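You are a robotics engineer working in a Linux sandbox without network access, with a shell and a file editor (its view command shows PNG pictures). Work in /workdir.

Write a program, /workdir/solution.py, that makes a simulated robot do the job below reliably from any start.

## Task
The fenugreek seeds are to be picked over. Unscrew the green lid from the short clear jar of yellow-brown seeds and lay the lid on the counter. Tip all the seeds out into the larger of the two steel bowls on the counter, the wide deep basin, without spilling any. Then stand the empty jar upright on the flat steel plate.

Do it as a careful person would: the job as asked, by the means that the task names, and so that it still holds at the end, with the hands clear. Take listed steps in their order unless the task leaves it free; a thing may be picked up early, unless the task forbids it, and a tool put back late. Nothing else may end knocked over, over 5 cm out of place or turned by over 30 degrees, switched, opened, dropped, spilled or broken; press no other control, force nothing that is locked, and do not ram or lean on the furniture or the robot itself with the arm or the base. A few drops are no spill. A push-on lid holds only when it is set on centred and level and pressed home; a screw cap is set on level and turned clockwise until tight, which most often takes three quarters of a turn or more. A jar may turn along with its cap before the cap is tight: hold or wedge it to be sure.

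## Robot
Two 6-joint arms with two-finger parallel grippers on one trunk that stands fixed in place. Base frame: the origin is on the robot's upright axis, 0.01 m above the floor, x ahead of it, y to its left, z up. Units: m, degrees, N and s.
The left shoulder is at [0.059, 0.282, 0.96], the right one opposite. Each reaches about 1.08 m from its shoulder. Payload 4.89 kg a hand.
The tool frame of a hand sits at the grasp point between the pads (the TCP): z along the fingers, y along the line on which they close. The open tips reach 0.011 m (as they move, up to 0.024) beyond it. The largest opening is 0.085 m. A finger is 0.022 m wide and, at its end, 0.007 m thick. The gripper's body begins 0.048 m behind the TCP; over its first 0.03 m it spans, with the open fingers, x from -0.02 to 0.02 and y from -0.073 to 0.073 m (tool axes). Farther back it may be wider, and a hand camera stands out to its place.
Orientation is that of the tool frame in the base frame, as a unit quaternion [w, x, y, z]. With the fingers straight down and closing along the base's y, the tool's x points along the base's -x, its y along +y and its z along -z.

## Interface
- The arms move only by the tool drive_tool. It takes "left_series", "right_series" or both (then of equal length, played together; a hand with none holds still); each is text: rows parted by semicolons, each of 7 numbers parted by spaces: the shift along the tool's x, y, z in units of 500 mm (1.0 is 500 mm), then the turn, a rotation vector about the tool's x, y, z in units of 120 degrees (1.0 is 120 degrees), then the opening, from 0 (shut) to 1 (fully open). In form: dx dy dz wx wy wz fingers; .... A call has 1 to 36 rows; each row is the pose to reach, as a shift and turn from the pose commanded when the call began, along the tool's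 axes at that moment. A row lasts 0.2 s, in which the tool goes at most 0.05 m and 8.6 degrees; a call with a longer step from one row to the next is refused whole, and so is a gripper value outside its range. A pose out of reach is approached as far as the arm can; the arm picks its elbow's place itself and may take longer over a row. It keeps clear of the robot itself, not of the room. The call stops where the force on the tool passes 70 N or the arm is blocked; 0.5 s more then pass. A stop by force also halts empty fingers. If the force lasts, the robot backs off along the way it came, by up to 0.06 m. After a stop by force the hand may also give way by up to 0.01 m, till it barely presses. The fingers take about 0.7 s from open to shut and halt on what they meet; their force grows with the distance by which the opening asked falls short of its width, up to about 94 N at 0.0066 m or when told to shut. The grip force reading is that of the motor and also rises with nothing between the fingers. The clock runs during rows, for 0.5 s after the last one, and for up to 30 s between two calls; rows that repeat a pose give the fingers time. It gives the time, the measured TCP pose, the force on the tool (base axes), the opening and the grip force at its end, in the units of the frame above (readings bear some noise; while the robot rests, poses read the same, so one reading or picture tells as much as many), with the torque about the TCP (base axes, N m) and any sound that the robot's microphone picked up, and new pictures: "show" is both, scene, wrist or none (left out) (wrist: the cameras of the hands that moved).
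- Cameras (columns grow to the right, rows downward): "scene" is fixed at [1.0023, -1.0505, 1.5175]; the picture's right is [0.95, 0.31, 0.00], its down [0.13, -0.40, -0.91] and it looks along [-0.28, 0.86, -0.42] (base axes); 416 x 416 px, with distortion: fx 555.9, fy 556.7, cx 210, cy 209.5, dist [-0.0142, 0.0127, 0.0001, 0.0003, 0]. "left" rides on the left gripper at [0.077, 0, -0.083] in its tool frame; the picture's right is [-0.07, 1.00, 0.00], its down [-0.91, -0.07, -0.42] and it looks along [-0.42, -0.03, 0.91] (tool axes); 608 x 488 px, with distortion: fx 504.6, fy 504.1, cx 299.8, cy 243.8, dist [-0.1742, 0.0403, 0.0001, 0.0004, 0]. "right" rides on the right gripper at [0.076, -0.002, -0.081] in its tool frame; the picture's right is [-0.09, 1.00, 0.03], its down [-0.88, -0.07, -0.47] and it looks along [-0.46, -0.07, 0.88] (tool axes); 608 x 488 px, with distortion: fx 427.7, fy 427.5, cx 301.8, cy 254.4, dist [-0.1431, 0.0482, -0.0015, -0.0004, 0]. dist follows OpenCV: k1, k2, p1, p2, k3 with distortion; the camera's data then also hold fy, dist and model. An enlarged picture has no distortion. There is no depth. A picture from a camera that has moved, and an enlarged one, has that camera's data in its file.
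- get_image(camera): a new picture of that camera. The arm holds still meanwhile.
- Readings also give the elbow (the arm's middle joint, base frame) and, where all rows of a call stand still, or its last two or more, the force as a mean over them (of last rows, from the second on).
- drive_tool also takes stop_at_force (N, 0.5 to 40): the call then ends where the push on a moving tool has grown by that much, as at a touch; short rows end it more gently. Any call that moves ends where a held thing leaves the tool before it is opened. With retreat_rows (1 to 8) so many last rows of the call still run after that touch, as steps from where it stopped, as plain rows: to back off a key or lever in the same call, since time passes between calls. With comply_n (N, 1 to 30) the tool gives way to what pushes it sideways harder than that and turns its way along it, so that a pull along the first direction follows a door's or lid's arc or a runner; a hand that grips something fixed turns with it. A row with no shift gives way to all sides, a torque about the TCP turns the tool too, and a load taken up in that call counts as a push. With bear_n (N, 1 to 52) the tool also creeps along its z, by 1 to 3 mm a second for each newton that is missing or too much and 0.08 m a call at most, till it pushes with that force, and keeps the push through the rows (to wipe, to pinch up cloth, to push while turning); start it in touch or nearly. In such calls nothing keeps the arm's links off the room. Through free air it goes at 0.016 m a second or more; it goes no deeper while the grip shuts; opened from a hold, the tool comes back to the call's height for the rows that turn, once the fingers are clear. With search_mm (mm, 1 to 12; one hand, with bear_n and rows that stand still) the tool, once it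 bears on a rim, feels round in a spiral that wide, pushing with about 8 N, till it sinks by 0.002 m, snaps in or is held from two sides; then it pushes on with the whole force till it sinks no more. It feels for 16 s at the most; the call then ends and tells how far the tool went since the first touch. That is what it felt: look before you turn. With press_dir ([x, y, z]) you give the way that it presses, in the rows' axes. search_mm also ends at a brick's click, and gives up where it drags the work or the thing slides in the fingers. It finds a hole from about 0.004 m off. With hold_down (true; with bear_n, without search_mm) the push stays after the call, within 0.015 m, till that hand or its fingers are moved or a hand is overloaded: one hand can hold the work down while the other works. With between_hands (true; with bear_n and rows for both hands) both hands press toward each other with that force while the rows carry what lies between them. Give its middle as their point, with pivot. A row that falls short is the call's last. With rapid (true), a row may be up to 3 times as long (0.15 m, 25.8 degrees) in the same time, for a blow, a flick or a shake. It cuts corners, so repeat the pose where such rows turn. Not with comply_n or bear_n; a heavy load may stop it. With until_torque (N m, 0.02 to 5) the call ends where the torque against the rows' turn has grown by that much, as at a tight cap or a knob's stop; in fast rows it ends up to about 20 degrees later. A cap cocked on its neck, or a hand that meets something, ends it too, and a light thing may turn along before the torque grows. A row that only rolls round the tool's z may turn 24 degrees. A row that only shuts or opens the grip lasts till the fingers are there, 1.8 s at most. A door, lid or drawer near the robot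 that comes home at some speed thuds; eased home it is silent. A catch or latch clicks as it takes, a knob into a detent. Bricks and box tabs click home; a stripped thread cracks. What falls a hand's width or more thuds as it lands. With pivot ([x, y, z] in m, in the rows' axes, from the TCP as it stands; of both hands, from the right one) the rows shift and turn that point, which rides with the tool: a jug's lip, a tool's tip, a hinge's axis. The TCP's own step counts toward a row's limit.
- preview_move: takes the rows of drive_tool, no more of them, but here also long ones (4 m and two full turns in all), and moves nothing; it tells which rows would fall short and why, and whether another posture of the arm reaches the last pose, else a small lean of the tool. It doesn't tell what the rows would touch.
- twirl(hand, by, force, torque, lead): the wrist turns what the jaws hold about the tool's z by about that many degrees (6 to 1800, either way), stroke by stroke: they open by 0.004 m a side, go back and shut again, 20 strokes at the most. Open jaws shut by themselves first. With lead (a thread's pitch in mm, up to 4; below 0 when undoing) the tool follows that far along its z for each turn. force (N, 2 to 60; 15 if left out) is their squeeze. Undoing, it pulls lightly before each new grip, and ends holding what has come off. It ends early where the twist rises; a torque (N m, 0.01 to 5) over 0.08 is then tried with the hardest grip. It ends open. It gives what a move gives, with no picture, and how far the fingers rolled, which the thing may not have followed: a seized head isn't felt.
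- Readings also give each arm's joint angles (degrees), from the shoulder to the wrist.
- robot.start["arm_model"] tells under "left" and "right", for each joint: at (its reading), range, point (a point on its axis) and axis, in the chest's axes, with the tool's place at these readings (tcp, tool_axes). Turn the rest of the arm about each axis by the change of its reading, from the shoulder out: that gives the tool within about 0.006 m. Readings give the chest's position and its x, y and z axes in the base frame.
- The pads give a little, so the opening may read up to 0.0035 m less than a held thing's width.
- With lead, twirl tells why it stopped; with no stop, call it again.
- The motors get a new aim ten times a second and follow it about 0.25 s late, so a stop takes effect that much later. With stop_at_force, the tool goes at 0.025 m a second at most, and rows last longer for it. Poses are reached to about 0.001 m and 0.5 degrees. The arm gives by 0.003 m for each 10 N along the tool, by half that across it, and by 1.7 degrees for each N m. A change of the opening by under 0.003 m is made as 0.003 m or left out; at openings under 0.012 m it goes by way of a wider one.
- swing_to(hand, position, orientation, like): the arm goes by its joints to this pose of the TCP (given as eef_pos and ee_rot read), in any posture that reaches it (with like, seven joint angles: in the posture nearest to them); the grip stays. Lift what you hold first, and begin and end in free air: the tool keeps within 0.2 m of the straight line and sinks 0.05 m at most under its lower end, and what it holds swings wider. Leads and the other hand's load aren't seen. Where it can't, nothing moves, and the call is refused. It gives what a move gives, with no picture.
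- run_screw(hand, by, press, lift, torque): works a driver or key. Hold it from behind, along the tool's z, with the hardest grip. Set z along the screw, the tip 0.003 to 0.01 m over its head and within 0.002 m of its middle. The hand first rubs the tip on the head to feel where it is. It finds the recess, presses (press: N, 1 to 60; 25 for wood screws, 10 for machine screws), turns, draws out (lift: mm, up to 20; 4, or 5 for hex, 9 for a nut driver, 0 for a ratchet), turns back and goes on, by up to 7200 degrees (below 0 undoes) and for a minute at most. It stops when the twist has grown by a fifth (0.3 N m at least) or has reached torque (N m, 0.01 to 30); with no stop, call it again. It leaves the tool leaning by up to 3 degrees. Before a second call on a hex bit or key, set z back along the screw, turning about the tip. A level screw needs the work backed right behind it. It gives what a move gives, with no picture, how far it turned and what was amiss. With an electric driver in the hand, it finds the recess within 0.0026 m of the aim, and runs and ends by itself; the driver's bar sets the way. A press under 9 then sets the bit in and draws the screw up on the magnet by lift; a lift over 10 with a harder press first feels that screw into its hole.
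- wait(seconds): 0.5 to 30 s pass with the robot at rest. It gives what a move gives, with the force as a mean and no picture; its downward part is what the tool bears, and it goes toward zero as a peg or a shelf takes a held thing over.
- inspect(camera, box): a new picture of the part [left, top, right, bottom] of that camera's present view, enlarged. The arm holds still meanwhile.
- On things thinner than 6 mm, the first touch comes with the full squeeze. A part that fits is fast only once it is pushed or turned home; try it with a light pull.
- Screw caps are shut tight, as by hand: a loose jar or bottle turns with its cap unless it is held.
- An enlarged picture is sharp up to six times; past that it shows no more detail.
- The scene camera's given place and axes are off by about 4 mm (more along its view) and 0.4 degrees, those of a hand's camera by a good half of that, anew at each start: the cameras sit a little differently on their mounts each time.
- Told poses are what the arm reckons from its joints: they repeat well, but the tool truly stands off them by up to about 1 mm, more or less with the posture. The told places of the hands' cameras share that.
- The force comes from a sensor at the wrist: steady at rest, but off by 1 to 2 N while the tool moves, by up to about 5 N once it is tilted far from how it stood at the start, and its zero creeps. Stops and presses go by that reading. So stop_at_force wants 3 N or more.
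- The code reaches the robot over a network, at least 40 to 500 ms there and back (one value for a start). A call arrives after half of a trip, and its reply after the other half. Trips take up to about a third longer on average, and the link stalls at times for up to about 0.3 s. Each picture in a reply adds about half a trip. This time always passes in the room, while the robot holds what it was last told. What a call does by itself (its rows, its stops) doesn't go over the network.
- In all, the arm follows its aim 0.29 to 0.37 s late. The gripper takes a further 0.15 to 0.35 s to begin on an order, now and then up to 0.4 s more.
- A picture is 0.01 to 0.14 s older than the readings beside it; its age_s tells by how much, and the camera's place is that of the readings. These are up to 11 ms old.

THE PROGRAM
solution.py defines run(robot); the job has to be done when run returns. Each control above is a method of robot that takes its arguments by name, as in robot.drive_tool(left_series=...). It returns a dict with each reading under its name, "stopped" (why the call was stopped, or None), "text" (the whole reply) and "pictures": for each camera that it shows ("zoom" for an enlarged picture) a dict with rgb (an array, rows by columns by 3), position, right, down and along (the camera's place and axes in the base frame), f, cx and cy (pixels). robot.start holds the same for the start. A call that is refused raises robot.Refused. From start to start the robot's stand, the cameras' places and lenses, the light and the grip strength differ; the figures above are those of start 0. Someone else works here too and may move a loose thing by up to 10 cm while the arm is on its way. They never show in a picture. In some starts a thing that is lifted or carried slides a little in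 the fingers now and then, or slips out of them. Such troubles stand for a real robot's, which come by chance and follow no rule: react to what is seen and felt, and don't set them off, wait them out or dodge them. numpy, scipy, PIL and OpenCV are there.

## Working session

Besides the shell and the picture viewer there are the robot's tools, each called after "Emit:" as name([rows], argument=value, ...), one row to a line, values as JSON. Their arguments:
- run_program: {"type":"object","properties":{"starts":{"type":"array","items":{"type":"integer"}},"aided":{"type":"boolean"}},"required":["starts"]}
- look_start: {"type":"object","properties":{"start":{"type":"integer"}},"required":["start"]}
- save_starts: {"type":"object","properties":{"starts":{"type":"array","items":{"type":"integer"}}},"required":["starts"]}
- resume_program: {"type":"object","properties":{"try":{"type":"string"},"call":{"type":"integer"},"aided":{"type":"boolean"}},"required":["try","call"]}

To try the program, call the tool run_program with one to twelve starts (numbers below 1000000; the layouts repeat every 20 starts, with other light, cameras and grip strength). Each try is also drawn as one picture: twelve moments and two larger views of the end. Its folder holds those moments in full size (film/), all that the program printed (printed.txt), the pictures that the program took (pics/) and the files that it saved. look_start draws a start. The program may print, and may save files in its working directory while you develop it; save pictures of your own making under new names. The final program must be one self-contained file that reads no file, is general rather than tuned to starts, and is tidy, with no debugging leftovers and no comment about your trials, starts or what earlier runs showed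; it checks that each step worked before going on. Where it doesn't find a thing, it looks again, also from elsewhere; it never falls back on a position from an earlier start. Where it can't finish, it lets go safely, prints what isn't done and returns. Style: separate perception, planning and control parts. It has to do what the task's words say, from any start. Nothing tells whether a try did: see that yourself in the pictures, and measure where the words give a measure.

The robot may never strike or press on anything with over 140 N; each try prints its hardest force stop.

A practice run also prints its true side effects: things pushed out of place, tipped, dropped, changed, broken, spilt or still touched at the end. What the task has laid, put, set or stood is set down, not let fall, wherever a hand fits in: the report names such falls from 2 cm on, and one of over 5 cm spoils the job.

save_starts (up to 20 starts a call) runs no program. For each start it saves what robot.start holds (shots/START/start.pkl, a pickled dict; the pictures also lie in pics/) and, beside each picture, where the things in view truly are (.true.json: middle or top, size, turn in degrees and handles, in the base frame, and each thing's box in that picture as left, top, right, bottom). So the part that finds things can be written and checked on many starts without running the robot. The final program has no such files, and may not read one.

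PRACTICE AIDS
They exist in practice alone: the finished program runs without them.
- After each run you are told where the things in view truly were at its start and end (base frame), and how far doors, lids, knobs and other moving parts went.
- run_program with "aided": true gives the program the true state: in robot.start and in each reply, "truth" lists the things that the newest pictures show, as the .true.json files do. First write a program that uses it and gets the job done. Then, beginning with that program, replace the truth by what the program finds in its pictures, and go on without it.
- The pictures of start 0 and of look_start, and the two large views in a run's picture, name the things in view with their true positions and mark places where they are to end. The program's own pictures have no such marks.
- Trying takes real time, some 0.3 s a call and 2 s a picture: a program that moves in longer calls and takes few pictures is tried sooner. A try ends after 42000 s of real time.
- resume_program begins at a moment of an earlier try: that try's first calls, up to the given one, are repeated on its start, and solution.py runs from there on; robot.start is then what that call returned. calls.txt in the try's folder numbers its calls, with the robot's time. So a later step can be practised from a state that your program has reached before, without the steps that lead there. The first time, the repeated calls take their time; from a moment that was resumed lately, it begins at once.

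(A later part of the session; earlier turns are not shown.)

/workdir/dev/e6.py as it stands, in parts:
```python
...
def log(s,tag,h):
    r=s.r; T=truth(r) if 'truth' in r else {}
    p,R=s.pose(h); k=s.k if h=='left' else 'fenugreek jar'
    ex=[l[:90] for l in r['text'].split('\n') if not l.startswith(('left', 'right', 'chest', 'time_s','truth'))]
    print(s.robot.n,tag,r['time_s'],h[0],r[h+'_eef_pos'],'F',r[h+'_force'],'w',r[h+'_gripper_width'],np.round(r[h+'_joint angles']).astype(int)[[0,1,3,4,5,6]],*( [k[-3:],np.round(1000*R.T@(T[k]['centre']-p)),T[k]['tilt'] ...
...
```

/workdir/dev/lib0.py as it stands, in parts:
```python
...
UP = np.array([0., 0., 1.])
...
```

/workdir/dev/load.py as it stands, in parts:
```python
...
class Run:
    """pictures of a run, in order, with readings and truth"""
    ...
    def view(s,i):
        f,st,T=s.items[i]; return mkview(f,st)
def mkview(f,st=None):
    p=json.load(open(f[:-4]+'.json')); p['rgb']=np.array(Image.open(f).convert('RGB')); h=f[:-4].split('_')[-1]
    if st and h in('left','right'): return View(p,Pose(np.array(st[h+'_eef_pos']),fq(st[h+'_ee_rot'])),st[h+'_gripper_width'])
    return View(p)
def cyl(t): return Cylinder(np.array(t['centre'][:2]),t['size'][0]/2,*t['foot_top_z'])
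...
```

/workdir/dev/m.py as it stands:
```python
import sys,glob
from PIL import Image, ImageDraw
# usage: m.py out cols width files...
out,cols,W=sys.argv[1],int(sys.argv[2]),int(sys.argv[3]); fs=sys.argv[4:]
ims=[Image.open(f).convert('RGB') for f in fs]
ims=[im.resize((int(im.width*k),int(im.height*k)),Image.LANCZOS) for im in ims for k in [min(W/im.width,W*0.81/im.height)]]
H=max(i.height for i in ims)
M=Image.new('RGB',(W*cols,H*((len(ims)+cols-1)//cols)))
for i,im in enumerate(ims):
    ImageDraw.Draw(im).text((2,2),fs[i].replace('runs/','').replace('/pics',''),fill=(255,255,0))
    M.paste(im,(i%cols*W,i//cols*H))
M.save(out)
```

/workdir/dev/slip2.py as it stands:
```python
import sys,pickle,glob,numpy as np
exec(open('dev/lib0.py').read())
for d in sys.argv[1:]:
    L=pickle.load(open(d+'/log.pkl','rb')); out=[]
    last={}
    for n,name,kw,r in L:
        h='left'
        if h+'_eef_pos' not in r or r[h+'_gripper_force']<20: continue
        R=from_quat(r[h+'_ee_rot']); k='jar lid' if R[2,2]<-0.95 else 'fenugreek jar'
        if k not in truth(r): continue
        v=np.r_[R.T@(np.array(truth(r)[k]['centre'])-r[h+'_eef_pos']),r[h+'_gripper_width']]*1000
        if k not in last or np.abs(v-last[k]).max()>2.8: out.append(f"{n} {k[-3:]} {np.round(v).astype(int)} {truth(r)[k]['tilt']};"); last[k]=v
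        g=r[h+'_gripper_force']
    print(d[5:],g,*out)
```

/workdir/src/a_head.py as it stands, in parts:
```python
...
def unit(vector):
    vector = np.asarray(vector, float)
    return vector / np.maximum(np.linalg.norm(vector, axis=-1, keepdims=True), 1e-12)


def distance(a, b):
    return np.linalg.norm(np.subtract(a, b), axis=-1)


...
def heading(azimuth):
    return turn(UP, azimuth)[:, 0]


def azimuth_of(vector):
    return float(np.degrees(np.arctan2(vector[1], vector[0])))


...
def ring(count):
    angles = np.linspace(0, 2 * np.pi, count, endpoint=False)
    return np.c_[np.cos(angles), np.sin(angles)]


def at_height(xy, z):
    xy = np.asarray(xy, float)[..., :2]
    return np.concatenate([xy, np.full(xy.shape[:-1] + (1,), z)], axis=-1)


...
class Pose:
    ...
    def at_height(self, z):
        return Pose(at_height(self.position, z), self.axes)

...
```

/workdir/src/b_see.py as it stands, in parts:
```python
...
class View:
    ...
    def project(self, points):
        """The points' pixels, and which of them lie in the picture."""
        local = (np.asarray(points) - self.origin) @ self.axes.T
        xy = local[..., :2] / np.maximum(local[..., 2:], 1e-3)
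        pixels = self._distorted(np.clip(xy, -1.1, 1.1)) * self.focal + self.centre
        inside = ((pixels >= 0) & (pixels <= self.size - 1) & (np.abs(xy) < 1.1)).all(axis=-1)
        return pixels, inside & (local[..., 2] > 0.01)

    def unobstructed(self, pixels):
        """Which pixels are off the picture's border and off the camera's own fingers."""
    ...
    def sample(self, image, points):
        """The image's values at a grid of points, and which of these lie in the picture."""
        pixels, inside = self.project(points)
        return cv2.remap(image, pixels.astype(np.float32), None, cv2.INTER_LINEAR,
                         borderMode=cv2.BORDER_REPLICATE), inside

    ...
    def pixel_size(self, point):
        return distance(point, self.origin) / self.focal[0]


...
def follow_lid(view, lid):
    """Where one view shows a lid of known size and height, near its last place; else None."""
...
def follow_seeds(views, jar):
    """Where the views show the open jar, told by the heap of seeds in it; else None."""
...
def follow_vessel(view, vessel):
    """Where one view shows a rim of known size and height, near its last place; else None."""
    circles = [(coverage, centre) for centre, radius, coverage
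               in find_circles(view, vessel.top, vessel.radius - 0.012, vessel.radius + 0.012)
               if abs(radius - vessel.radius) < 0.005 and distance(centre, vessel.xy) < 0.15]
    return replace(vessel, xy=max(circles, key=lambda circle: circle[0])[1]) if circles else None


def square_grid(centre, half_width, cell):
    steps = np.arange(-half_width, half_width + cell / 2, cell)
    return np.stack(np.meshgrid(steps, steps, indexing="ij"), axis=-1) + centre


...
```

View /workdir/dev/a.png

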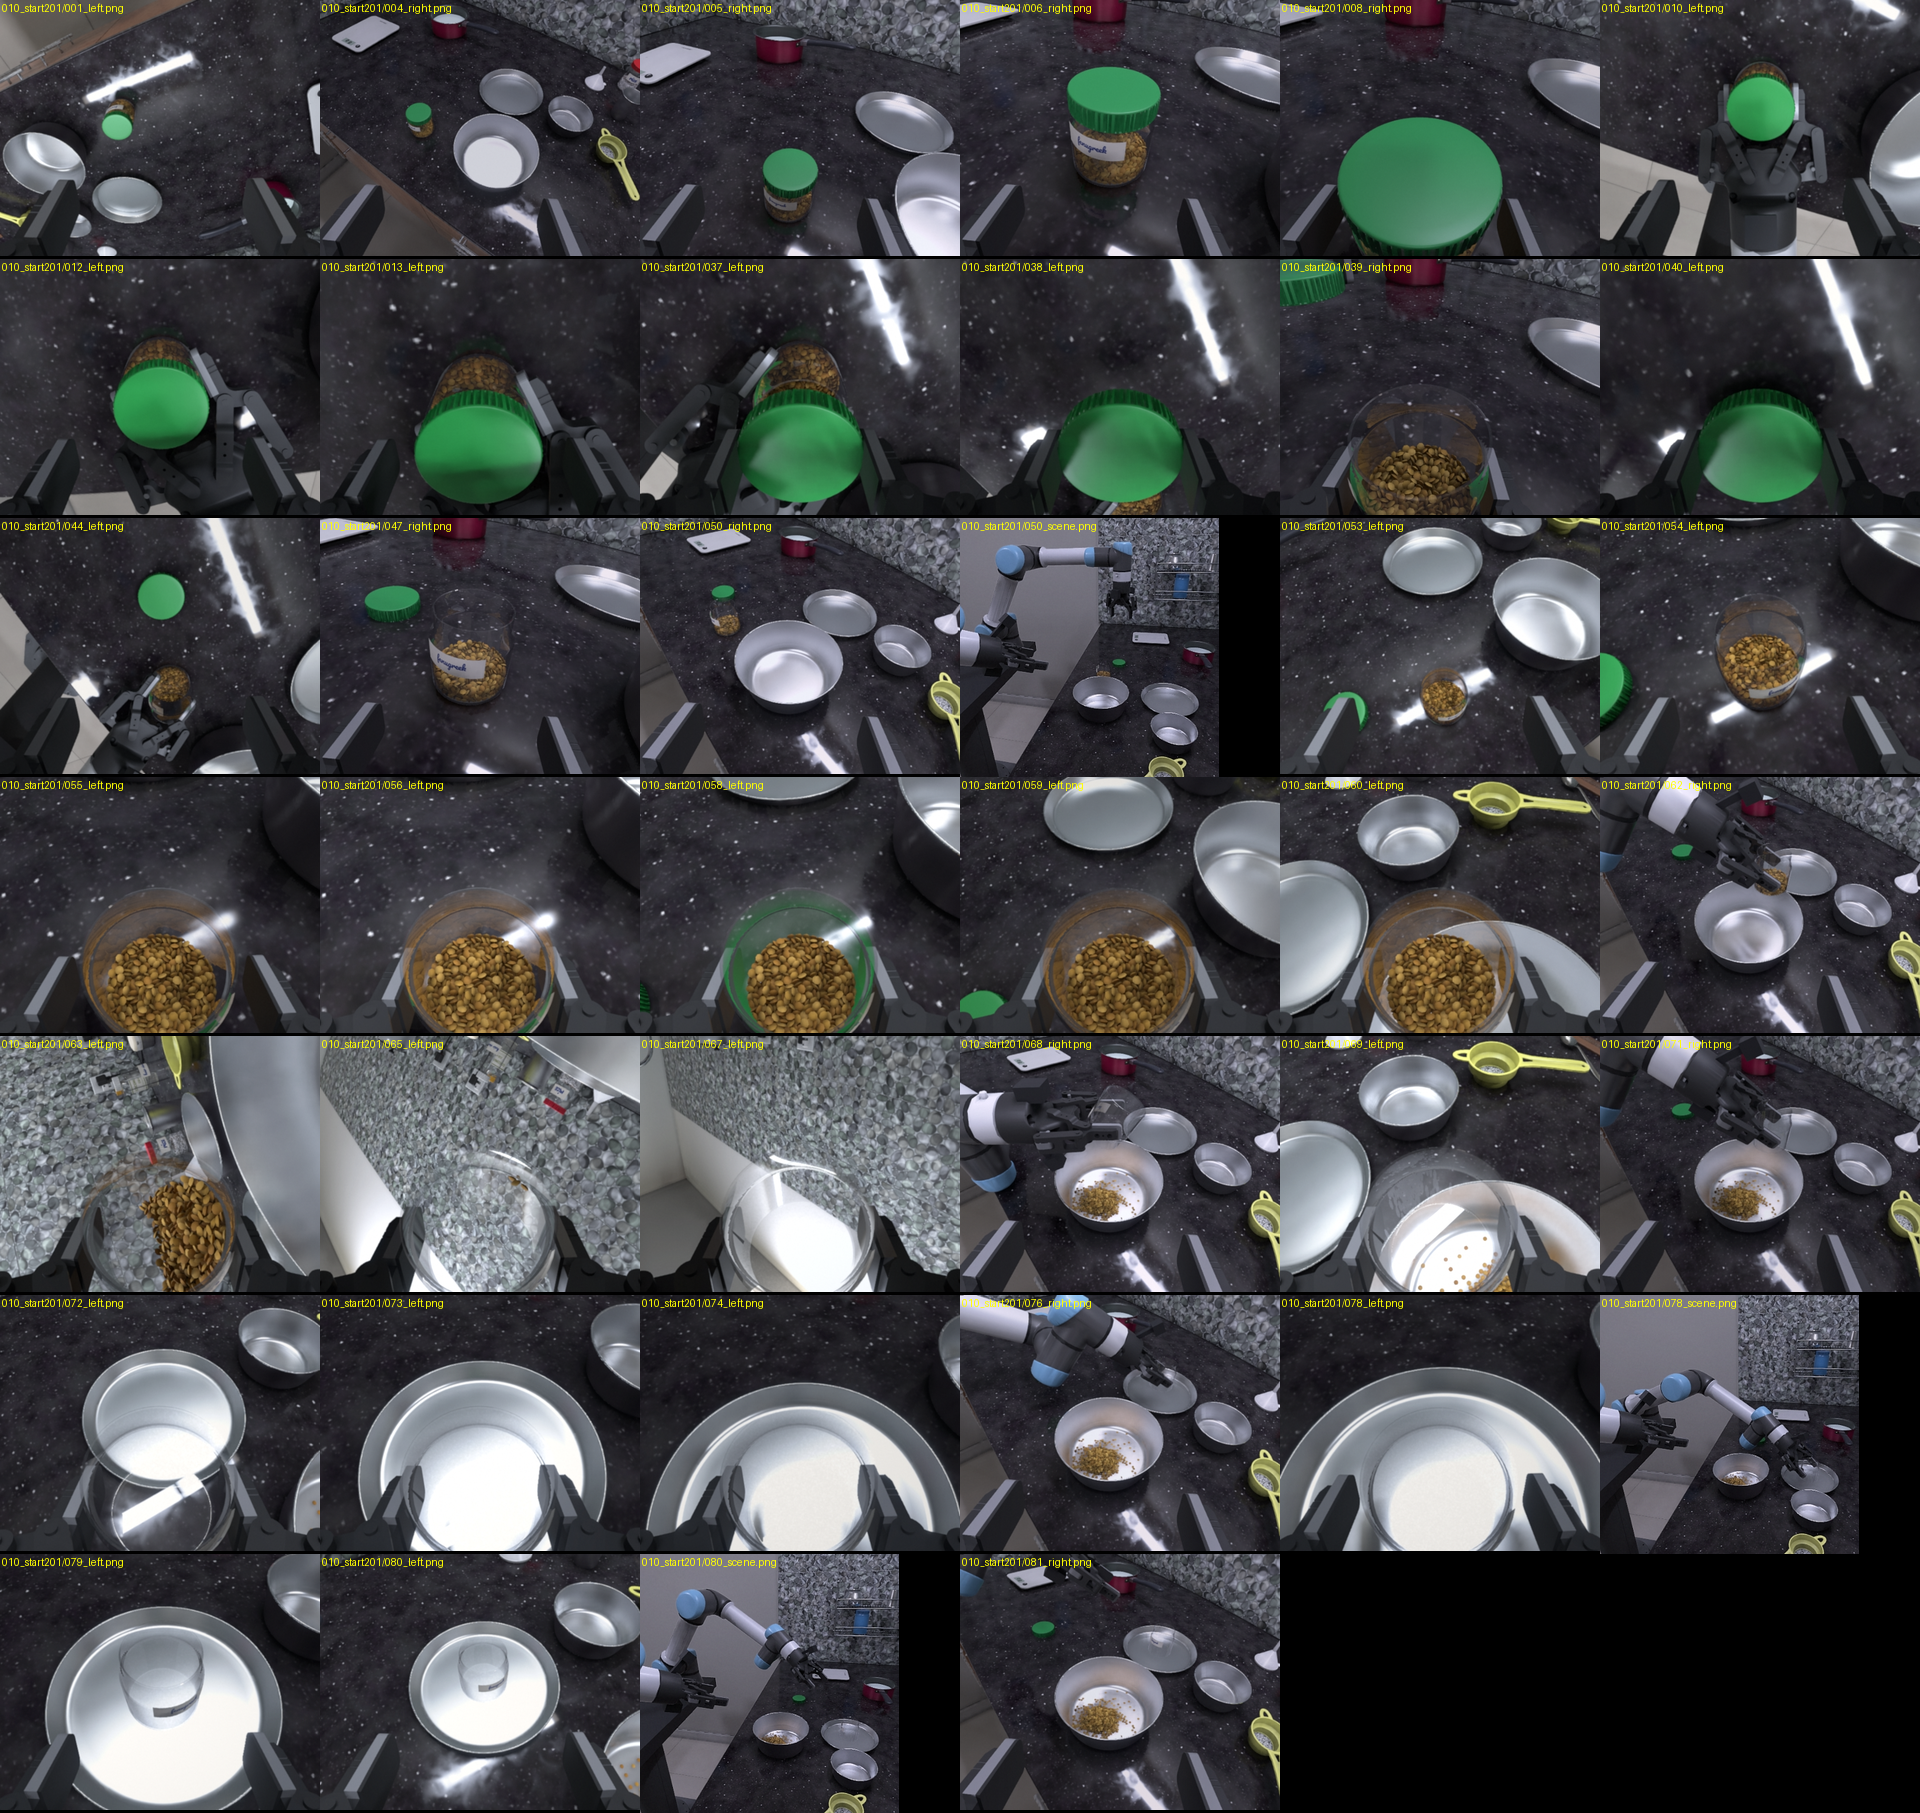

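```bash
cd /workdir && cat > dev/t2.py <<'EOF'
exec(open('/workdir/dev/load.py').read())
def e2(a,b): return None if a is None else np.round((a.xy-b.xy)*1000).astype(int)
for d in sorted(glob.glob('runs/010_*')):
    R=Run(d); T=R.T0; V=lambda i:R.view(i); S=mkview(d+'/pics/000_scene.png')
    L=cyl(T['jar lid']); J=cyl(T['fenugreek jar']); B=cyl(T['steel basin']); P=cyl(T['steel plate'])
    print(d[9:],len(R.items))
    t=time.time(); print('  lid',*[e2(follow_lid(V(i),L),L) for i in (0,1,2,3,4,5,6,7)],'%.2f'%((time.time()-t)/8))
    t=time.time(); print('  seeds',*[e2(follow_seeds([V(i) for i in ii],J),J) for ii in ([12],[13],[14],[16],[17],[14,16],[14,17])],'%.2f'%((time.time()-t)/7))
    t=time.time(); print('  basin',*[e2(follow_vessel(V(i),B),B) for i in (14,16,21,23,27,29)],' plate',*[e2(follow_vessel(V(i),P),P) for i in (14,16,21,29,30,31,32,37)],'%.2f'%((time.time()-t)/14))
EOF
python dev/t2.py
```

```text
start100 40
  lid [ 1 -3] [ 3 -2] [ 3 -3] [ 2 -4] [ 3 -3] [-2  1] [-1  2] [-1  1] 0.05
  seeds [-2  0] [ 4 -5] [ 3 -3] [5 1] [3 1] [5 0] [3 0] 0.11
  basin [ 3 -2] [1 3] [1 4] [ 3 -2] [ 3 -3] [ 3 -2]  plate [ 2 -2] [-2  5] [-3  5] [ 2 -1] [0 3] [0 2] [1 1] [0 3] 0.07
start1013 40
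  lid [-1  2] [1 1] [3 2] [3 1] [4 2] [ 4 -4] [ 3 -6] [ 3 -6] 0.05
  seeds [ 5 -2] [4 1] [3 1] [ 5 -7] [ 6 -6] [ 5 -7] [ 3 -6] 0.10
  basin [2 1] [ 1 -7] [ 0 -8] [1 1] [1 1] [1 1]  plate [-1 -1] [ 0 -6] [ 0 -6] [-1  0] [ 0 -7] [ 0 -7] [ 0 -6] [ 0 -7] 0.07
start1116 40
  lid [0 5] [3 5] [4 3] [4 3] [4 3] [ 4 -3] [ 4 -3] [ 4 -3] 0.04
  seeds [2 1] [5 3] [4 7] [10 -5] [ 5 -4] [ 8 -1] [ 4 -4] 0.12
  basin [2 5] [ 0 -6] [ 1 -5] [1 4] [1 5] [1 4]  plate [2 4] [-1 -4] [-1 -3] [1 5] [ 0 -4] [ 1 -4] [ 1 -4] [ 0 -4] 0.07
start1219 40
  lid [2 1] [ 4 -1] [ 3 -1] [ 2 -3] None [ 0 -1] [ 0 -1] [0 0] 0.05
  seeds [ 1 -1] [ 7 -2] [6 2] [ 6 -2] [ 5 -1] [ 6 -1] [ 5 -1] 0.10
  basin [ 2 -2] [-2  1] [-1  2] [ 2 -1] [ 2 -2] [ 2 -1]  plate [-1 -3] [-5 -1] [-5  0] [-1 -1] [-1  0] [-1 -1] [ 0 -2] [-2 -1] 0.06
start201 40
  lid [-2 -1] [-1  1] [-1  0] [-1 -1] [-1 -1] [0 2] [1 1] [1 1] 0.05
  seeds [-1  2] [ 2 -1] [1 3] [ 7 -2] [3 0] [4 0] [ 3 -1] 0.09
  basin [-1  0] [2 2] [2 2] [-1  0] [-1  0] [-1  0]  plate [-4 -2] [-1  2] [-2  2] [-3 -1] [0 1] [1 0] [ 1 -1] [0 1] 0.08
start302 40
  lid [ 2 -2] [-1 -2] [ 1 -1] [ 1 -1] [ 4 -1] [-1 -2] [-2 -2] [-1 -1] 0.05
  seeds [ 1 -5] [ 4 -2] [ 1 -2] [ 1 -1] [1 0] [ 0 -1] [2 0] 0.09
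  basin [ 1 -2] [-2 -3] [-3 -4] [ 0 -1] [ 0 -1] [ 0 -1]  plate [-1 -2] [-2 -2] [-2 -2] [-2 -1] [-2 -2] [-3 -2] [-3 -2] [-3 -2] 0.07
start403 40
  lid [-4  1] [2 4] [3 2] [3 2] [4 3] [1 2] [3 1] [3 1] 0.05
  seeds [1 1] [5 1] [1 3] [6 0] [ 6 -1] [6 0] [6 0] 0.10
  basin [0 2] [4 0] None [0 2] [0 2] [0 2]  plate [0 3] [4 1] [3 1] [0 3] [4 1] [3 0] [3 0] [4 1] 0.05
start504 40
  lid [0 1] [-1 -1] [ 0 -2] [ 2 -1] [ 2 -1] [ 1 -1] [ 1 -1] [ 1 -1] 0.05
  seeds [3 1] [ 1 -3] [-1 -2] [ 6 -2] [ 2 -2] [ 4 -2] [ 1 -2] 0.11
  basin [0 0] [ 0 -3] [-1 -4] [0 0] [ 1 -1] [ 0 -1]  plate [-1 -1] [ 1 -3] [ 0 -2] [-1 -1] [ 0 -2] [ 0 -1] [-1 -1] [ 0 -2] 0.08
start605 40
  lid [-1 -2] [ 2 -5] [ 3 -1] [ 0 -2] None [1 4] [2 3] [2 3] 0.05
  seeds [0 5] [4 0] [ 4 -2] [7 3] [3 2] [7 3] [3 1] 0.09
  basin [ 2 -3] [1 0] None [ 1 -2] [ 1 -2] [ 1 -2]  plate [-4 -7] [-3  1] [-2  1] [-5 -5] [1 1] [1 0] None [1 1] 0.06
start707 40
  lid [0 0] [ 1 -3] [-1 -2] [-2 -3] [ 0 -1] [1 1] [2 0] [2 0] 0.04
  seeds [2 1] [ 0 -2] [ 3 -1] [ 7 -1] [5 0] [ 6 -1] [2 0] 0.10
  basin [ 0 -3] [ 1 -2] [ 1 -2] [ 0 -4] [ 0 -4] [ 0 -4]  plate [-1 -5] [0 0] [-1  0] [-1 -4] [ 1 -1] [ 1 -1] [ 2 -1] [ 1 -1] 0.06
start808 40
  lid [-1 -4] [0 0] [1 1] [0 0] [4 2] [0 3] [1 2] [1 2] 0.05
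  seeds [-1  1] [3 0] [2 1] [8 2] [7 2] [7 2] [5 1] 0.10
  basin [ 0 -1] [3 4] [3 5] [0 0] [0 0] [0 0]  plate [-2  0] [2 3] [1 3] [-3  1] [3 3] [4 1] [4 1] [3 3] 0.07
start910 40
  lid [ 2 -1] [0 0] [1 0] [0 0] [3 2] [ 1 -2] [ 1 -2] [ 1 -3] 0.04
  seeds [ 2 -2] [ 6 -1] [ 2 -1] [ 4 -3] [ 4 -3] [ 2 -2] [ 2 -2] 0.09
  basin [1 1] [0 0] None [0 1] [0 0] [0 1]  plate [-2  0] [-3  1] [-3  1] [-2  0] [-1 -1] [-1 -1] [-1 -2] [-1 -1] 0.06
```

```bash
cd /workdir && cat > dev/t3.py <<'EOF'
exec(open('/workdir/dev/load.py').read())
np.set_printoptions(precision=4)
s=pickle.load(open('shots/0/start.pkl','rb'))
for k,v in s['arm_model']['left'].items(): print(k,np.array(v).tolist())
print(s['arm_model']['right']['range'])
for d in sorted(glob.glob('runs/010_*')):
    R=Run(d); T=R.T0
    L=cyl(T['jar lid']); J=cyl(T['fenugreek jar']); Te=R.items[-1][2]; E=cyl(Te['fenugreek jar'])
    print(d[9:], 'lid r %.4f  top/r %.3f  lidh/r %.3f jar r %.3f jar h %.3f'%(L.radius,(L.top-J.foot)/L.radius,L.height/L.radius,J.radius/L.radius,J.height/L.radius), 'plate floor %.4f'%(E.foot-J.foot))
EOF
python dev/t3.py; python dev/slip2.py runs/010_* | cut -c1-200 | tail -30
```

```text
at [0.59, -8.56, 0.0, 90.99, 82.41, 90.08, 0.33]
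range [[-170.0, 170.0], [-95.0, 112.0], [0.0, 0.0], [2.0, 164.0], [-66.0, 273.0], [-170.0, 170.0], [-175.0, 175.0]]
point [[0.06, 0.42, 0.0], [0.0586, 0.282, 0.0], [0.0586, 0.282, 0.0], [-0.0033, 0.4137, 0.4203], [0.3853, 0.4096, 0.4719], [0.3839, 0.2826, 0.4719], [0.4839, 0.2817, 0.3719]]
axis [[0.0, 0.0, -1.0], [0.0103, 0.9999, 0.0], [0.0, 0.0, 0.0], [0.0103, 0.9999, 0.0], [-0.0103, -0.9999, 0.0], [0.9999, -0.0103, -0.0004], [0.0004, -0.0014, 1.0]]
slides [False, False, False, False, False, False, False]
tcp [0.4838, 0.2819, 0.2298]
tool_axes [[-1.0, 0.0047, 0.0004], [0.0047, 1.0, 0.0014], [-0.0004, 0.0014, -1.0]]
[[-170.0, 170.0], [-95.0, 112.0], [0.0, 0.0], [2.0, 164.0], [-66.0, 273.0], [-170.0, 170.0], [-175.0, 175.0]]
start100 lid r 0.0305  top/r 2.328  lidh/r 0.492 jar r 1.033 jar h 2.230 plate floor 0.0030
start1013 lid r 0.0305  top/r 2.361  lidh/r 0.525 jar r 1.033 jar h 2.262 plate floor 0.0040
start1116 lid r 0.0300  top/r 2.333  lidh/r 0.500 jar r 1.033 jar h 2.233 plate floor 0.0030
start1219 lid r 0.0345  top/r 2.348  lidh/r 0.493 jar r 1.029 jar h 2.232 plate floor 0.0050
start201 lid r 0.0310  top/r 2.355  lidh/r 0.516 jar r 1.032 jar h 2.258 plate floor 0.0040
start302 lid r 0.0330  top/r 2.364  lidh/r 0.515 jar r 1.030 jar h 2.242 plate floor 0.0040
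start403 lid r 0.0295  top/r 2.339  lidh/r 0.475 jar r 1.034 jar h 2.271 plate floor 0.0040
start504 lid r 0.0305  top/r 2.361  lidh/r 0.525 jar r 1.033 jar h 2.262 plate floor 0.0040
start605 lid r 0.0345  top/r 2.348  lidh/r 0.522 jar r 1.029 jar h 2.232 plate floor 0.0040
start707 lid r 0.0315  top/r 2.317  lidh/r 0.476 jar r 1.016 jar h 2.254 plate floor 0.0040
start808 lid r 0.0300  top/r 2.333  lidh/r 0.500 jar r 1.033 jar h 2.267 plate floor 0.0040
start910 lid r 0.0335  top/r 2.328  lidh/r 0.478 jar r 1.030 jar h 2.239 plate floor 0.0040
010_start100 35.9 11 lid [ 0  0 13 60] 0; 43 jar [ 1  0  5 62] 0;
010_start1013 87.0 11 lid [ 0  0 12 60] 0; 49 jar [ 3 -1  5 62] 0; 52 jar [-2 -1  2 61] 1; 58 jar [-1 -1 -6 61] 1;
010_start1116 50.2 11 lid [ 0  0 13 60] 0; 49 jar [ 1  0  5 62] 0;
010_start1219 59.5 11 lid [ 0  0 13 68] 0; 49 jar [ 1  0  5 66] 0;
010_start201 73.6 11 lid [ 0  0 12 62] 0; 43 jar [ 2  0  5 63] 0;
010_start302 56.6 11 lid [ 0  0 14 65] 0; 49 jar [ 1 -1  6 65] 0;
010_start403 80.8 11 lid [ 0  0 11 59] 0; 43 jar [ 1  0  5 61] 0;
010_start504 40.5 11 lid [ 0  0 12 61] 0; 49 jar [ 1 -1  5 63] 0;
010_start605 57.8 11 lid [ 0  0 13 68] 0; 49 jar [ 1  0  6 68] 0;
010_start707 46.8 11 lid [ 0  0 11 62] 0; 49 jar [ 2  0  5 64] 0;
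010_start808 35.0 11 lid [ 0  0 12 59] 0; 49 jar [ 2  0  5 61] 0;
010_start910 34.9 11 lid [ 0 -1 12 66] 0; 43 jar [ 2  0  5 66] 0; 52 jar [-1 -1  3 66] 5; 55 jar [-3 -1 -2 66] 5;
```

```bash
cd /workdir && python - <<'EOF'
exec(open('/workdir/dev/load.py').read())
fs=[]
for d in ['runs/010_start100','runs/010_start605','runs/010_start1116']:
    R=Run(d); fs+= [R.items[i][0] for i in (36,37,13)]
os.system('python dev/m.py dev/a.png 3 560 '+' '.join(fs))
EOF
```

```text
(no output)
```

View /workdir/dev/a.png

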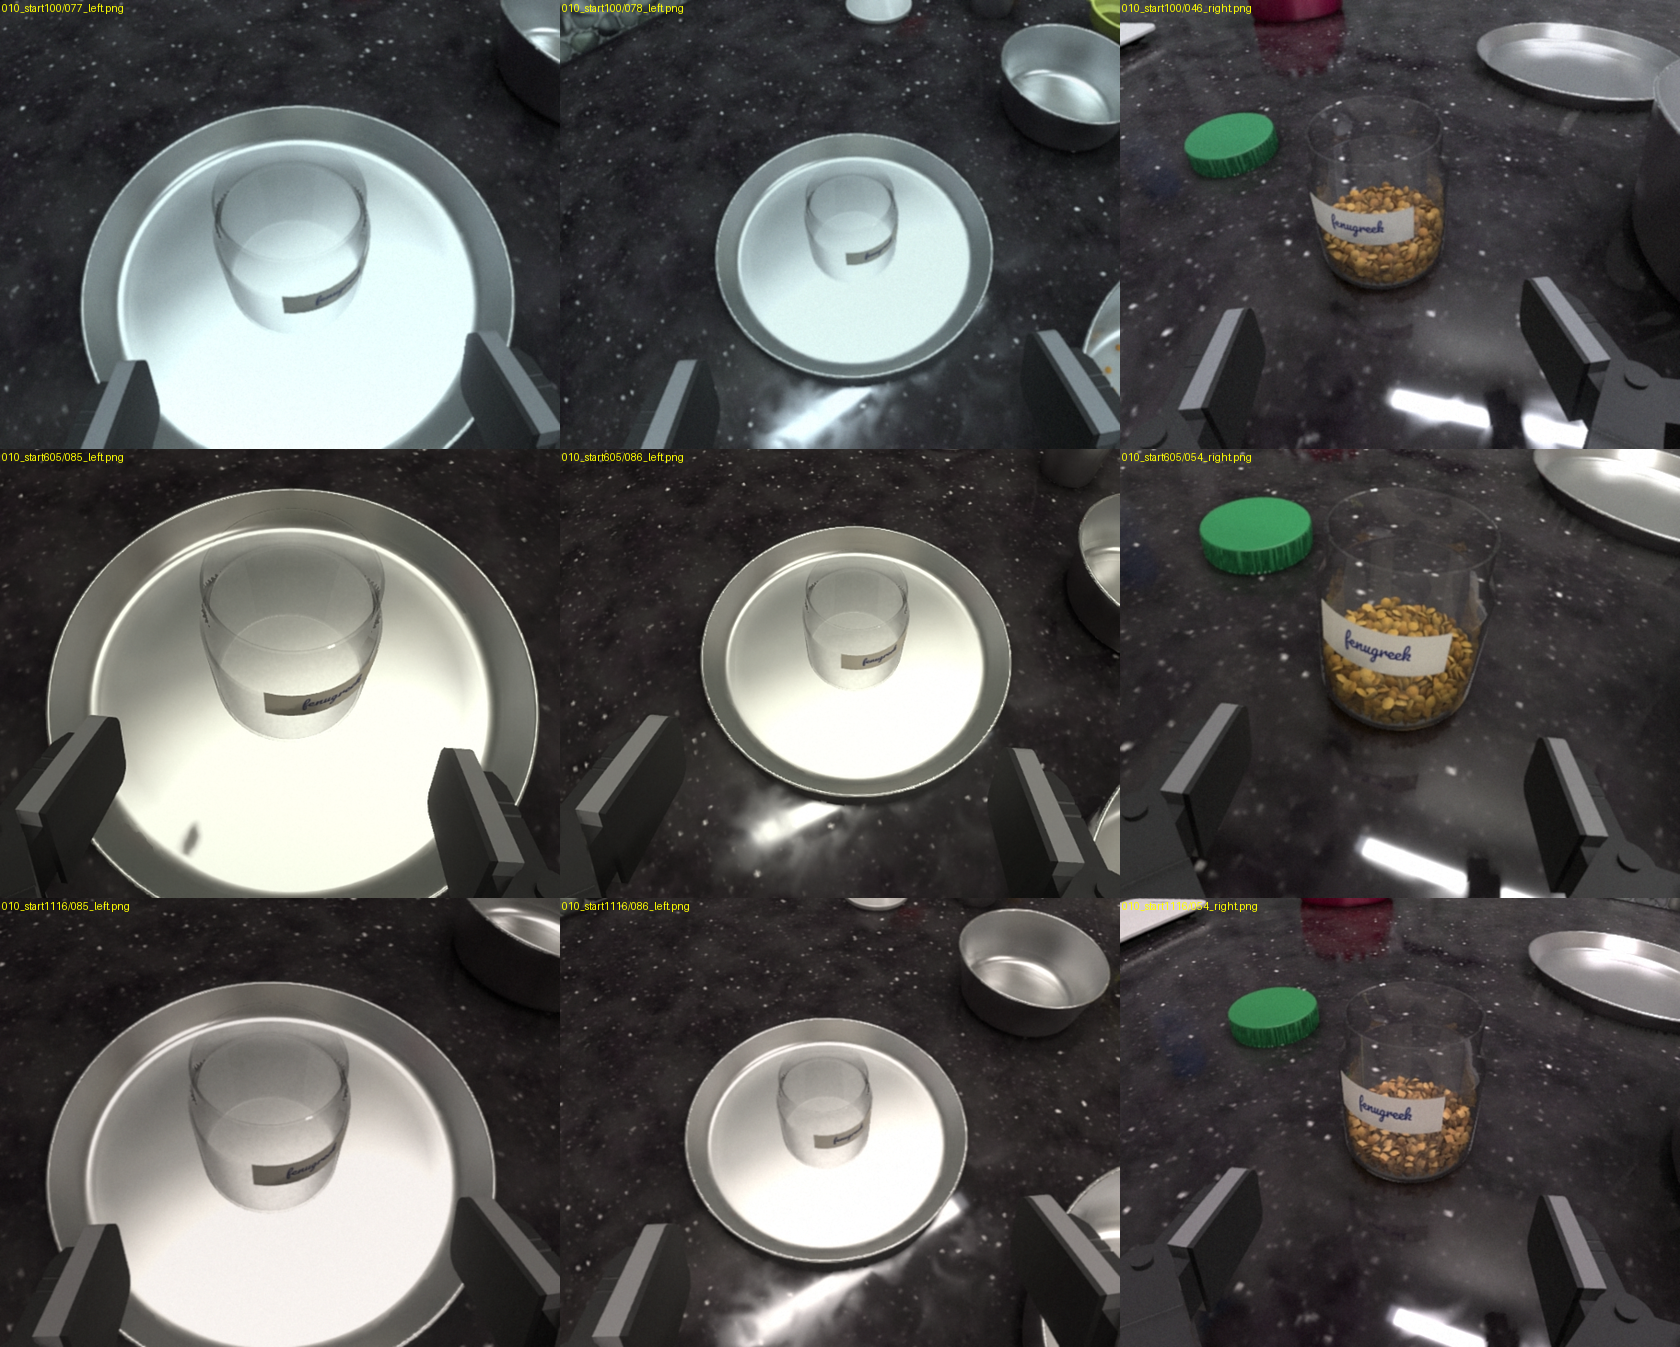

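```bash
cd /workdir && cat > dev/t4.py <<'EOF'
exec(open('/workdir/dev/load.py').read())
def follow_glass(view, jar, reach):
    image = cv2.GaussianBlur(np.log(view.grey + 25), (0, 0), 1.0)
    slope = cv2.Sobel(image, cv2.CV_32F, 1, 0) + 1j * cv2.Sobel(image, cv2.CV_32F, 0, 1)
    power = ndimage.gaussian_filter(np.abs(slope) ** 2, 2.0)
    grain = ndimage.gaussian_filter(slope ** 2, 2.0) / (power + 0.0003)
    circle, side = ring(48), heading(azimuth_of(jar.middle - view.origin) + 90) * jar.radius
    walls = [sign * side + UP * z for sign in (1, -1) for z in np.linspace(jar.foot, jar.top, 14)[1:-1]]
    outline = np.r_[at_height(circle * jar.radius * MOUTH_RADIUS / JAR_RADIUS, jar.top), walls]
    along = np.r_[at_height(circle[:, ::-1] * [1, -1], 0.0), [UP] * len(walls)]
    places = square_grid(jar.xy, reach, 0.0015).reshape(-1, 2)
    points = at_height(places, 0.0)[:, None] + outline
    pixels, inside = view.project(points)
    tangents = unit(view.project(points + 0.001 * along)[0] - pixels) @ [1, 1j]
    columns, rows = np.moveaxis(np.rint(pixels * inside[..., None]).astype(int), -1, 0)
    scores = (-(grain[rows, columns] * tangents.conj() ** 2).real * inside).mean(axis=1)
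    return places[np.argmax(scores)], scores.max()
for d in sorted(glob.glob('runs/010_*')):
    R=Run(d); T=R.T0; J=cyl(T['fenugreek jar']); E=cyl(R.items[-1][2]['fenugreek jar'])
    out=[]; t=time.time()
    for i,j in ((36,E),(37,E),(13,J),(17,J),(16,J),(16,E),(30,E),(21,E),(17,replace(J,xy=J.xy+[0.1,0])),(16,replace(J,xy=J.xy+[0.1,0]))):
        xy,s=follow_glass(R.view(i),j,0.05); out.append('%s %.2f'%(np.round((xy-j.xy)*1000).astype(int),s))
    print(d[9:],*out,'%.2f'%((time.time()-t)/10))
EOF
python dev/t4.py
```

```text
start100 [-8  7] 0.66 [-11   9] 0.80 [ 3 -2] 0.50 [-2  3] 0.44 [-6  4] 0.62 [-5 51] 0.19 [-5 51] 0.19 [-14  51] 0.22 [-9 -9] 0.16 [-47 -50] 0.19 0.10
start1013 [ 3 -8] 0.70 [-12   0] 0.82 [6 1] 0.48 [ 1 -6] 0.56 [-12   0] 0.60 [-38  49] 0.24 [-50  43] 0.29 [-48  49] 0.22 [ 13 -32] 0.11 [-50 -50] 0.19 0.10
start1116 [-3 -2] 0.62 [-12   1] 0.81 [6 4] 0.50 [ 1 -3] 0.51 [-9  0] 0.60 [-36  51] 0.22 [-27  51] 0.23 [-48  51] 0.18 [-48  13] 0.13 [-50 -50] 0.17 0.10
start1219 [-9  4] 0.53 [-14   6] 0.80 [ 4 -2] 0.49 [-9  4] 0.49 [-8  3] 0.67 [-20  51] 0.17 [-11  51] 0.18 [-48  -9] 0.08 [-42  -3] 0.10 [51  0] 0.18 0.10
start201 [-2  3] 0.63 [-9  7] 0.78 [0 0] 0.54 [-14   4] 0.50 [-8  4] 0.63 [-3 51] 0.18 [-50 -12] 0.19 [-44  51] 0.09 [-14 -24] 0.14 [ 36 -12] 0.17 0.10
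start302 [-14   4] 0.67 [-15   4] 0.80 [3 0] 0.54 [-12   4] 0.54 [-11   3] 0.67 [-20  46] 0.17 [-47 -23] 0.15 [-27  51] 0.23 [-6 -5] 0.14 [-38 -50] 0.19 0.10
start403 [-6  7] 0.68 [-6  7] 0.81 [3 3] 0.57 [3 1] 0.56 [4 1] 0.64 [-42  30] 0.18 [-47 -12] 0.21 [-50 -38] 0.08 [-48  42] 0.08 [ 37 -20] 0.13 0.11
start504 [-11   6] 0.74 [-12   6] 0.79 [3 1] 0.62 [ 1 -2] 0.52 [-9  4] 0.63 [-8 51] 0.19 [-50 -17] 0.19 [-36  -5] 0.09 [-50  48] 0.12 [ 27 -21] 0.16 0.10
start605 [2 0] 0.62 [-11   6] 0.77 [1 1] 0.47 [0 4] 0.49 [-9  6] 0.64 [-48 -41] 0.07 [-41 -23] 0.15 [-45 -42] 0.04 [-48  27] 0.07 [-47 -48] 0.15 0.10
start707 [-9  4] 0.70 [-11   4] 0.80 [-2 -2] 0.51 [0 0] 0.47 [-9  3] 0.64 [-42  51] 0.18 [-50 -23] 0.17 [-24  51] 0.10 [-48  15] 0.09 [-47 -50] 0.25 0.10
start808 [-2  4] 0.57 [-8  9] 0.78 [1 0] 0.35 [3 3] 0.42 [-3  6] 0.58 [-8 48] 0.19 [-50 -15] 0.27 [-15  51] 0.26 [-11  -6] 0.15 [-47 -47] 0.20 0.10
start910 [ 0 -2] 0.69 [-11   7] 0.83 [3 0] 0.50 [ 1 -2] 0.51 [-6  3] 0.65 [-50  43] 0.14 [-50 -12] 0.15 [24 51] 0.05 [-44  46] 0.12 [ 36 -17] 0.14 0.10
```

```bash
cd /workdir && python - <<'EOF'
s=open('dev/t4.py').read()
s=s.replace("outline = np.r_[at_height(circle * jar.radius * MOUTH_RADIUS / JAR_RADIUS, jar.top), walls]","outline = np.r_[at_height(circle * jar.radius * MR, jar.top), at_height(circle * jar.radius * SR, jar.foot+SH*jar.height), walls]")
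s=s.replace("along = np.r_[at_height(circle[:, ::-1] * [1, -1], 0.0), [UP]","along = np.r_[at_height(circle[:, ::-1] * [1, -1], 0.0),at_height(circle[:, ::-1] * [1, -1], 0.0), [UP]")
s=s[:s.index('for d in')]
exec(s)
D=[]
for d in sorted(glob.glob('runs/010_*'))[::2]:
    R=Run(d); T=R.T0; J=cyl(T['fenugreek jar']); E=cyl(R.items[-1][2]['fenugreek jar'])
    D+=[(R.view(i),j) for i,j in ((36,E),(37,E),(17,J),(16,J))]
for MR in (0.89,0.92):
  for SR in (0.9,0.95):
    for SH in (0.0,0.76,0.8,0.84,0.88):
        r=[(follow_glass(v,j,0.025),j) for v,j in D]
        e=np.array([a[0]-j.xy for a,j in r])*1000; sc=np.array([a[1] for a,j in r])
        print(MR,SR,SH,e.mean(0),np.linalg.norm(e,axis=1).max().round(),'%.2f %.2f'%(sc.mean(),sc.min()))
EOF
```

```text
0.89 0.9 0.0 [0.4 0.8] 9.0 0.51 0.40
0.89 0.9 0.76 [-2.7  2.4] 12.0 0.61 0.47
0.89 0.9 0.8 [-4.1  3.3] 12.0 0.61 0.47
0.89 0.9 0.84 [-5.1  3.8] 12.0 0.61 0.45
0.89 0.9 0.88 [-6.4  4.4] 12.0 0.62 0.44
0.89 0.95 0.0 [1.2 0.5] 7.0 0.56 0.39
0.89 0.95 0.76 [-1.7  1.9] 10.0 0.63 0.50
0.89 0.95 0.8 [-3.1  2.7] 11.0 0.62 0.44
0.89 0.95 0.84 [-4.   3.2] 13.0 0.61 0.42
0.89 0.95 0.88 [-5.1  4. ] 15.0 0.60 0.41
0.92 0.9 0.0 [-0.6  1.2] 9.0 0.49 0.36
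0.92 0.9 0.76 [-3.2  2.7] 12.0 0.60 0.47
0.92 0.9 0.8 [-4.1  3.1] 12.0 0.61 0.47
0.92 0.9 0.84 [-5.6  4. ] 12.0 0.62 0.45
0.92 0.9 0.88 [-6.4  4.4] 12.0 0.63 0.43
0.92 0.95 0.0 [0.3 0.8] 7.0 0.53 0.36
0.92 0.95 0.76 [-2.2  2.1] 11.0 0.62 0.48
0.92 0.95 0.8 [-3.6  3. ] 10.0 0.61 0.43
0.92 0.95 0.84 [-4.4  3.5] 10.0 0.61 0.42
0.92 0.95 0.88 [-5.7  4.2] 14.0 0.60 0.39
```

```bash
cd /workdir && cat > dev/t5.py <<'EOF'
exec(open('/workdir/dev/load.py').read())
def bare_counter(views, jar):
    cell = 0.005
    places = square_grid(jar.xy, 0.32, cell)
    around = np.abs(distance(places, jar.xy) - 0.08) < 0.03
    bare = np.zeros(places.shape[:2], bool)
    for view in views:
        points = at_height(places, jar.foot)
        smooth = cv2.medianBlur(np.clip(view.rgb, 0, 255).astype(np.uint8), int(0.014 / view.pixel_size(jar.middle)) | 1)
        colour, seen = view.sample(np.log(smooth + np.float32(25)), points)
        seen &= view.unobstructed(view.project(points)[0])
        if (seen & around).any():
            change = colour - np.median(colour[seen & around], axis=0)
            bare |= seen & (np.abs(change.mean(axis=-1)) < 0.45) & (np.ptp(change, axis=-1) < 0.15)
    return places, ndimage.distance_transform_edt(np.pad(bare, 1))[1:-1, 1:-1] * cell
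ims=[]
for d in sorted(glob.glob('runs/010_*')):
    R=Run(d); T=R.T0; J=cyl(T['fenugreek jar'])
    t=time.time(); p,f=bare_counter([R.view(0),R.view(1)],J)
    im=np.clip(f*2500+(f>0)*50,0,255).astype(np.uint8)[::-1,::-1]; im=cv2.cvtColor(cv2.resize(im,None,fx=2,fy=2,interpolation=0),cv2.COLOR_GRAY2RGB)
    for k,t in T.items():
        c=(J.xy+0.32-t['centre'][:2])/0.0025
        if abs(t['foot_top_z'][0]-J.foot)<0.02: cv2.circle(im,(int(c[1]),int(c[0])),int(min(t['size'][:2])/2/0.0025),(255,0,0),1)
    ims.append(im)
Image.fromarray(np.vstack([np.hstack(ims[:6]),np.hstack(ims[6:])])).save('dev/a.png')
EOF
python dev/t5.py
```

```text
Traceback (most recent call last):
  File "/workdir/dev/t5.py", line 23, in <module>
    if abs(t['foot_top_z'][0]-J.foot)<0.02: cv2.circle(im,(int(c[1]),int(c[0])),int(min(t['size'][:2])/2/0.0025),(255,0,0),1)
           ~^^^^^^^^^^^^^^
KeyError: 'foot_top_z'
```

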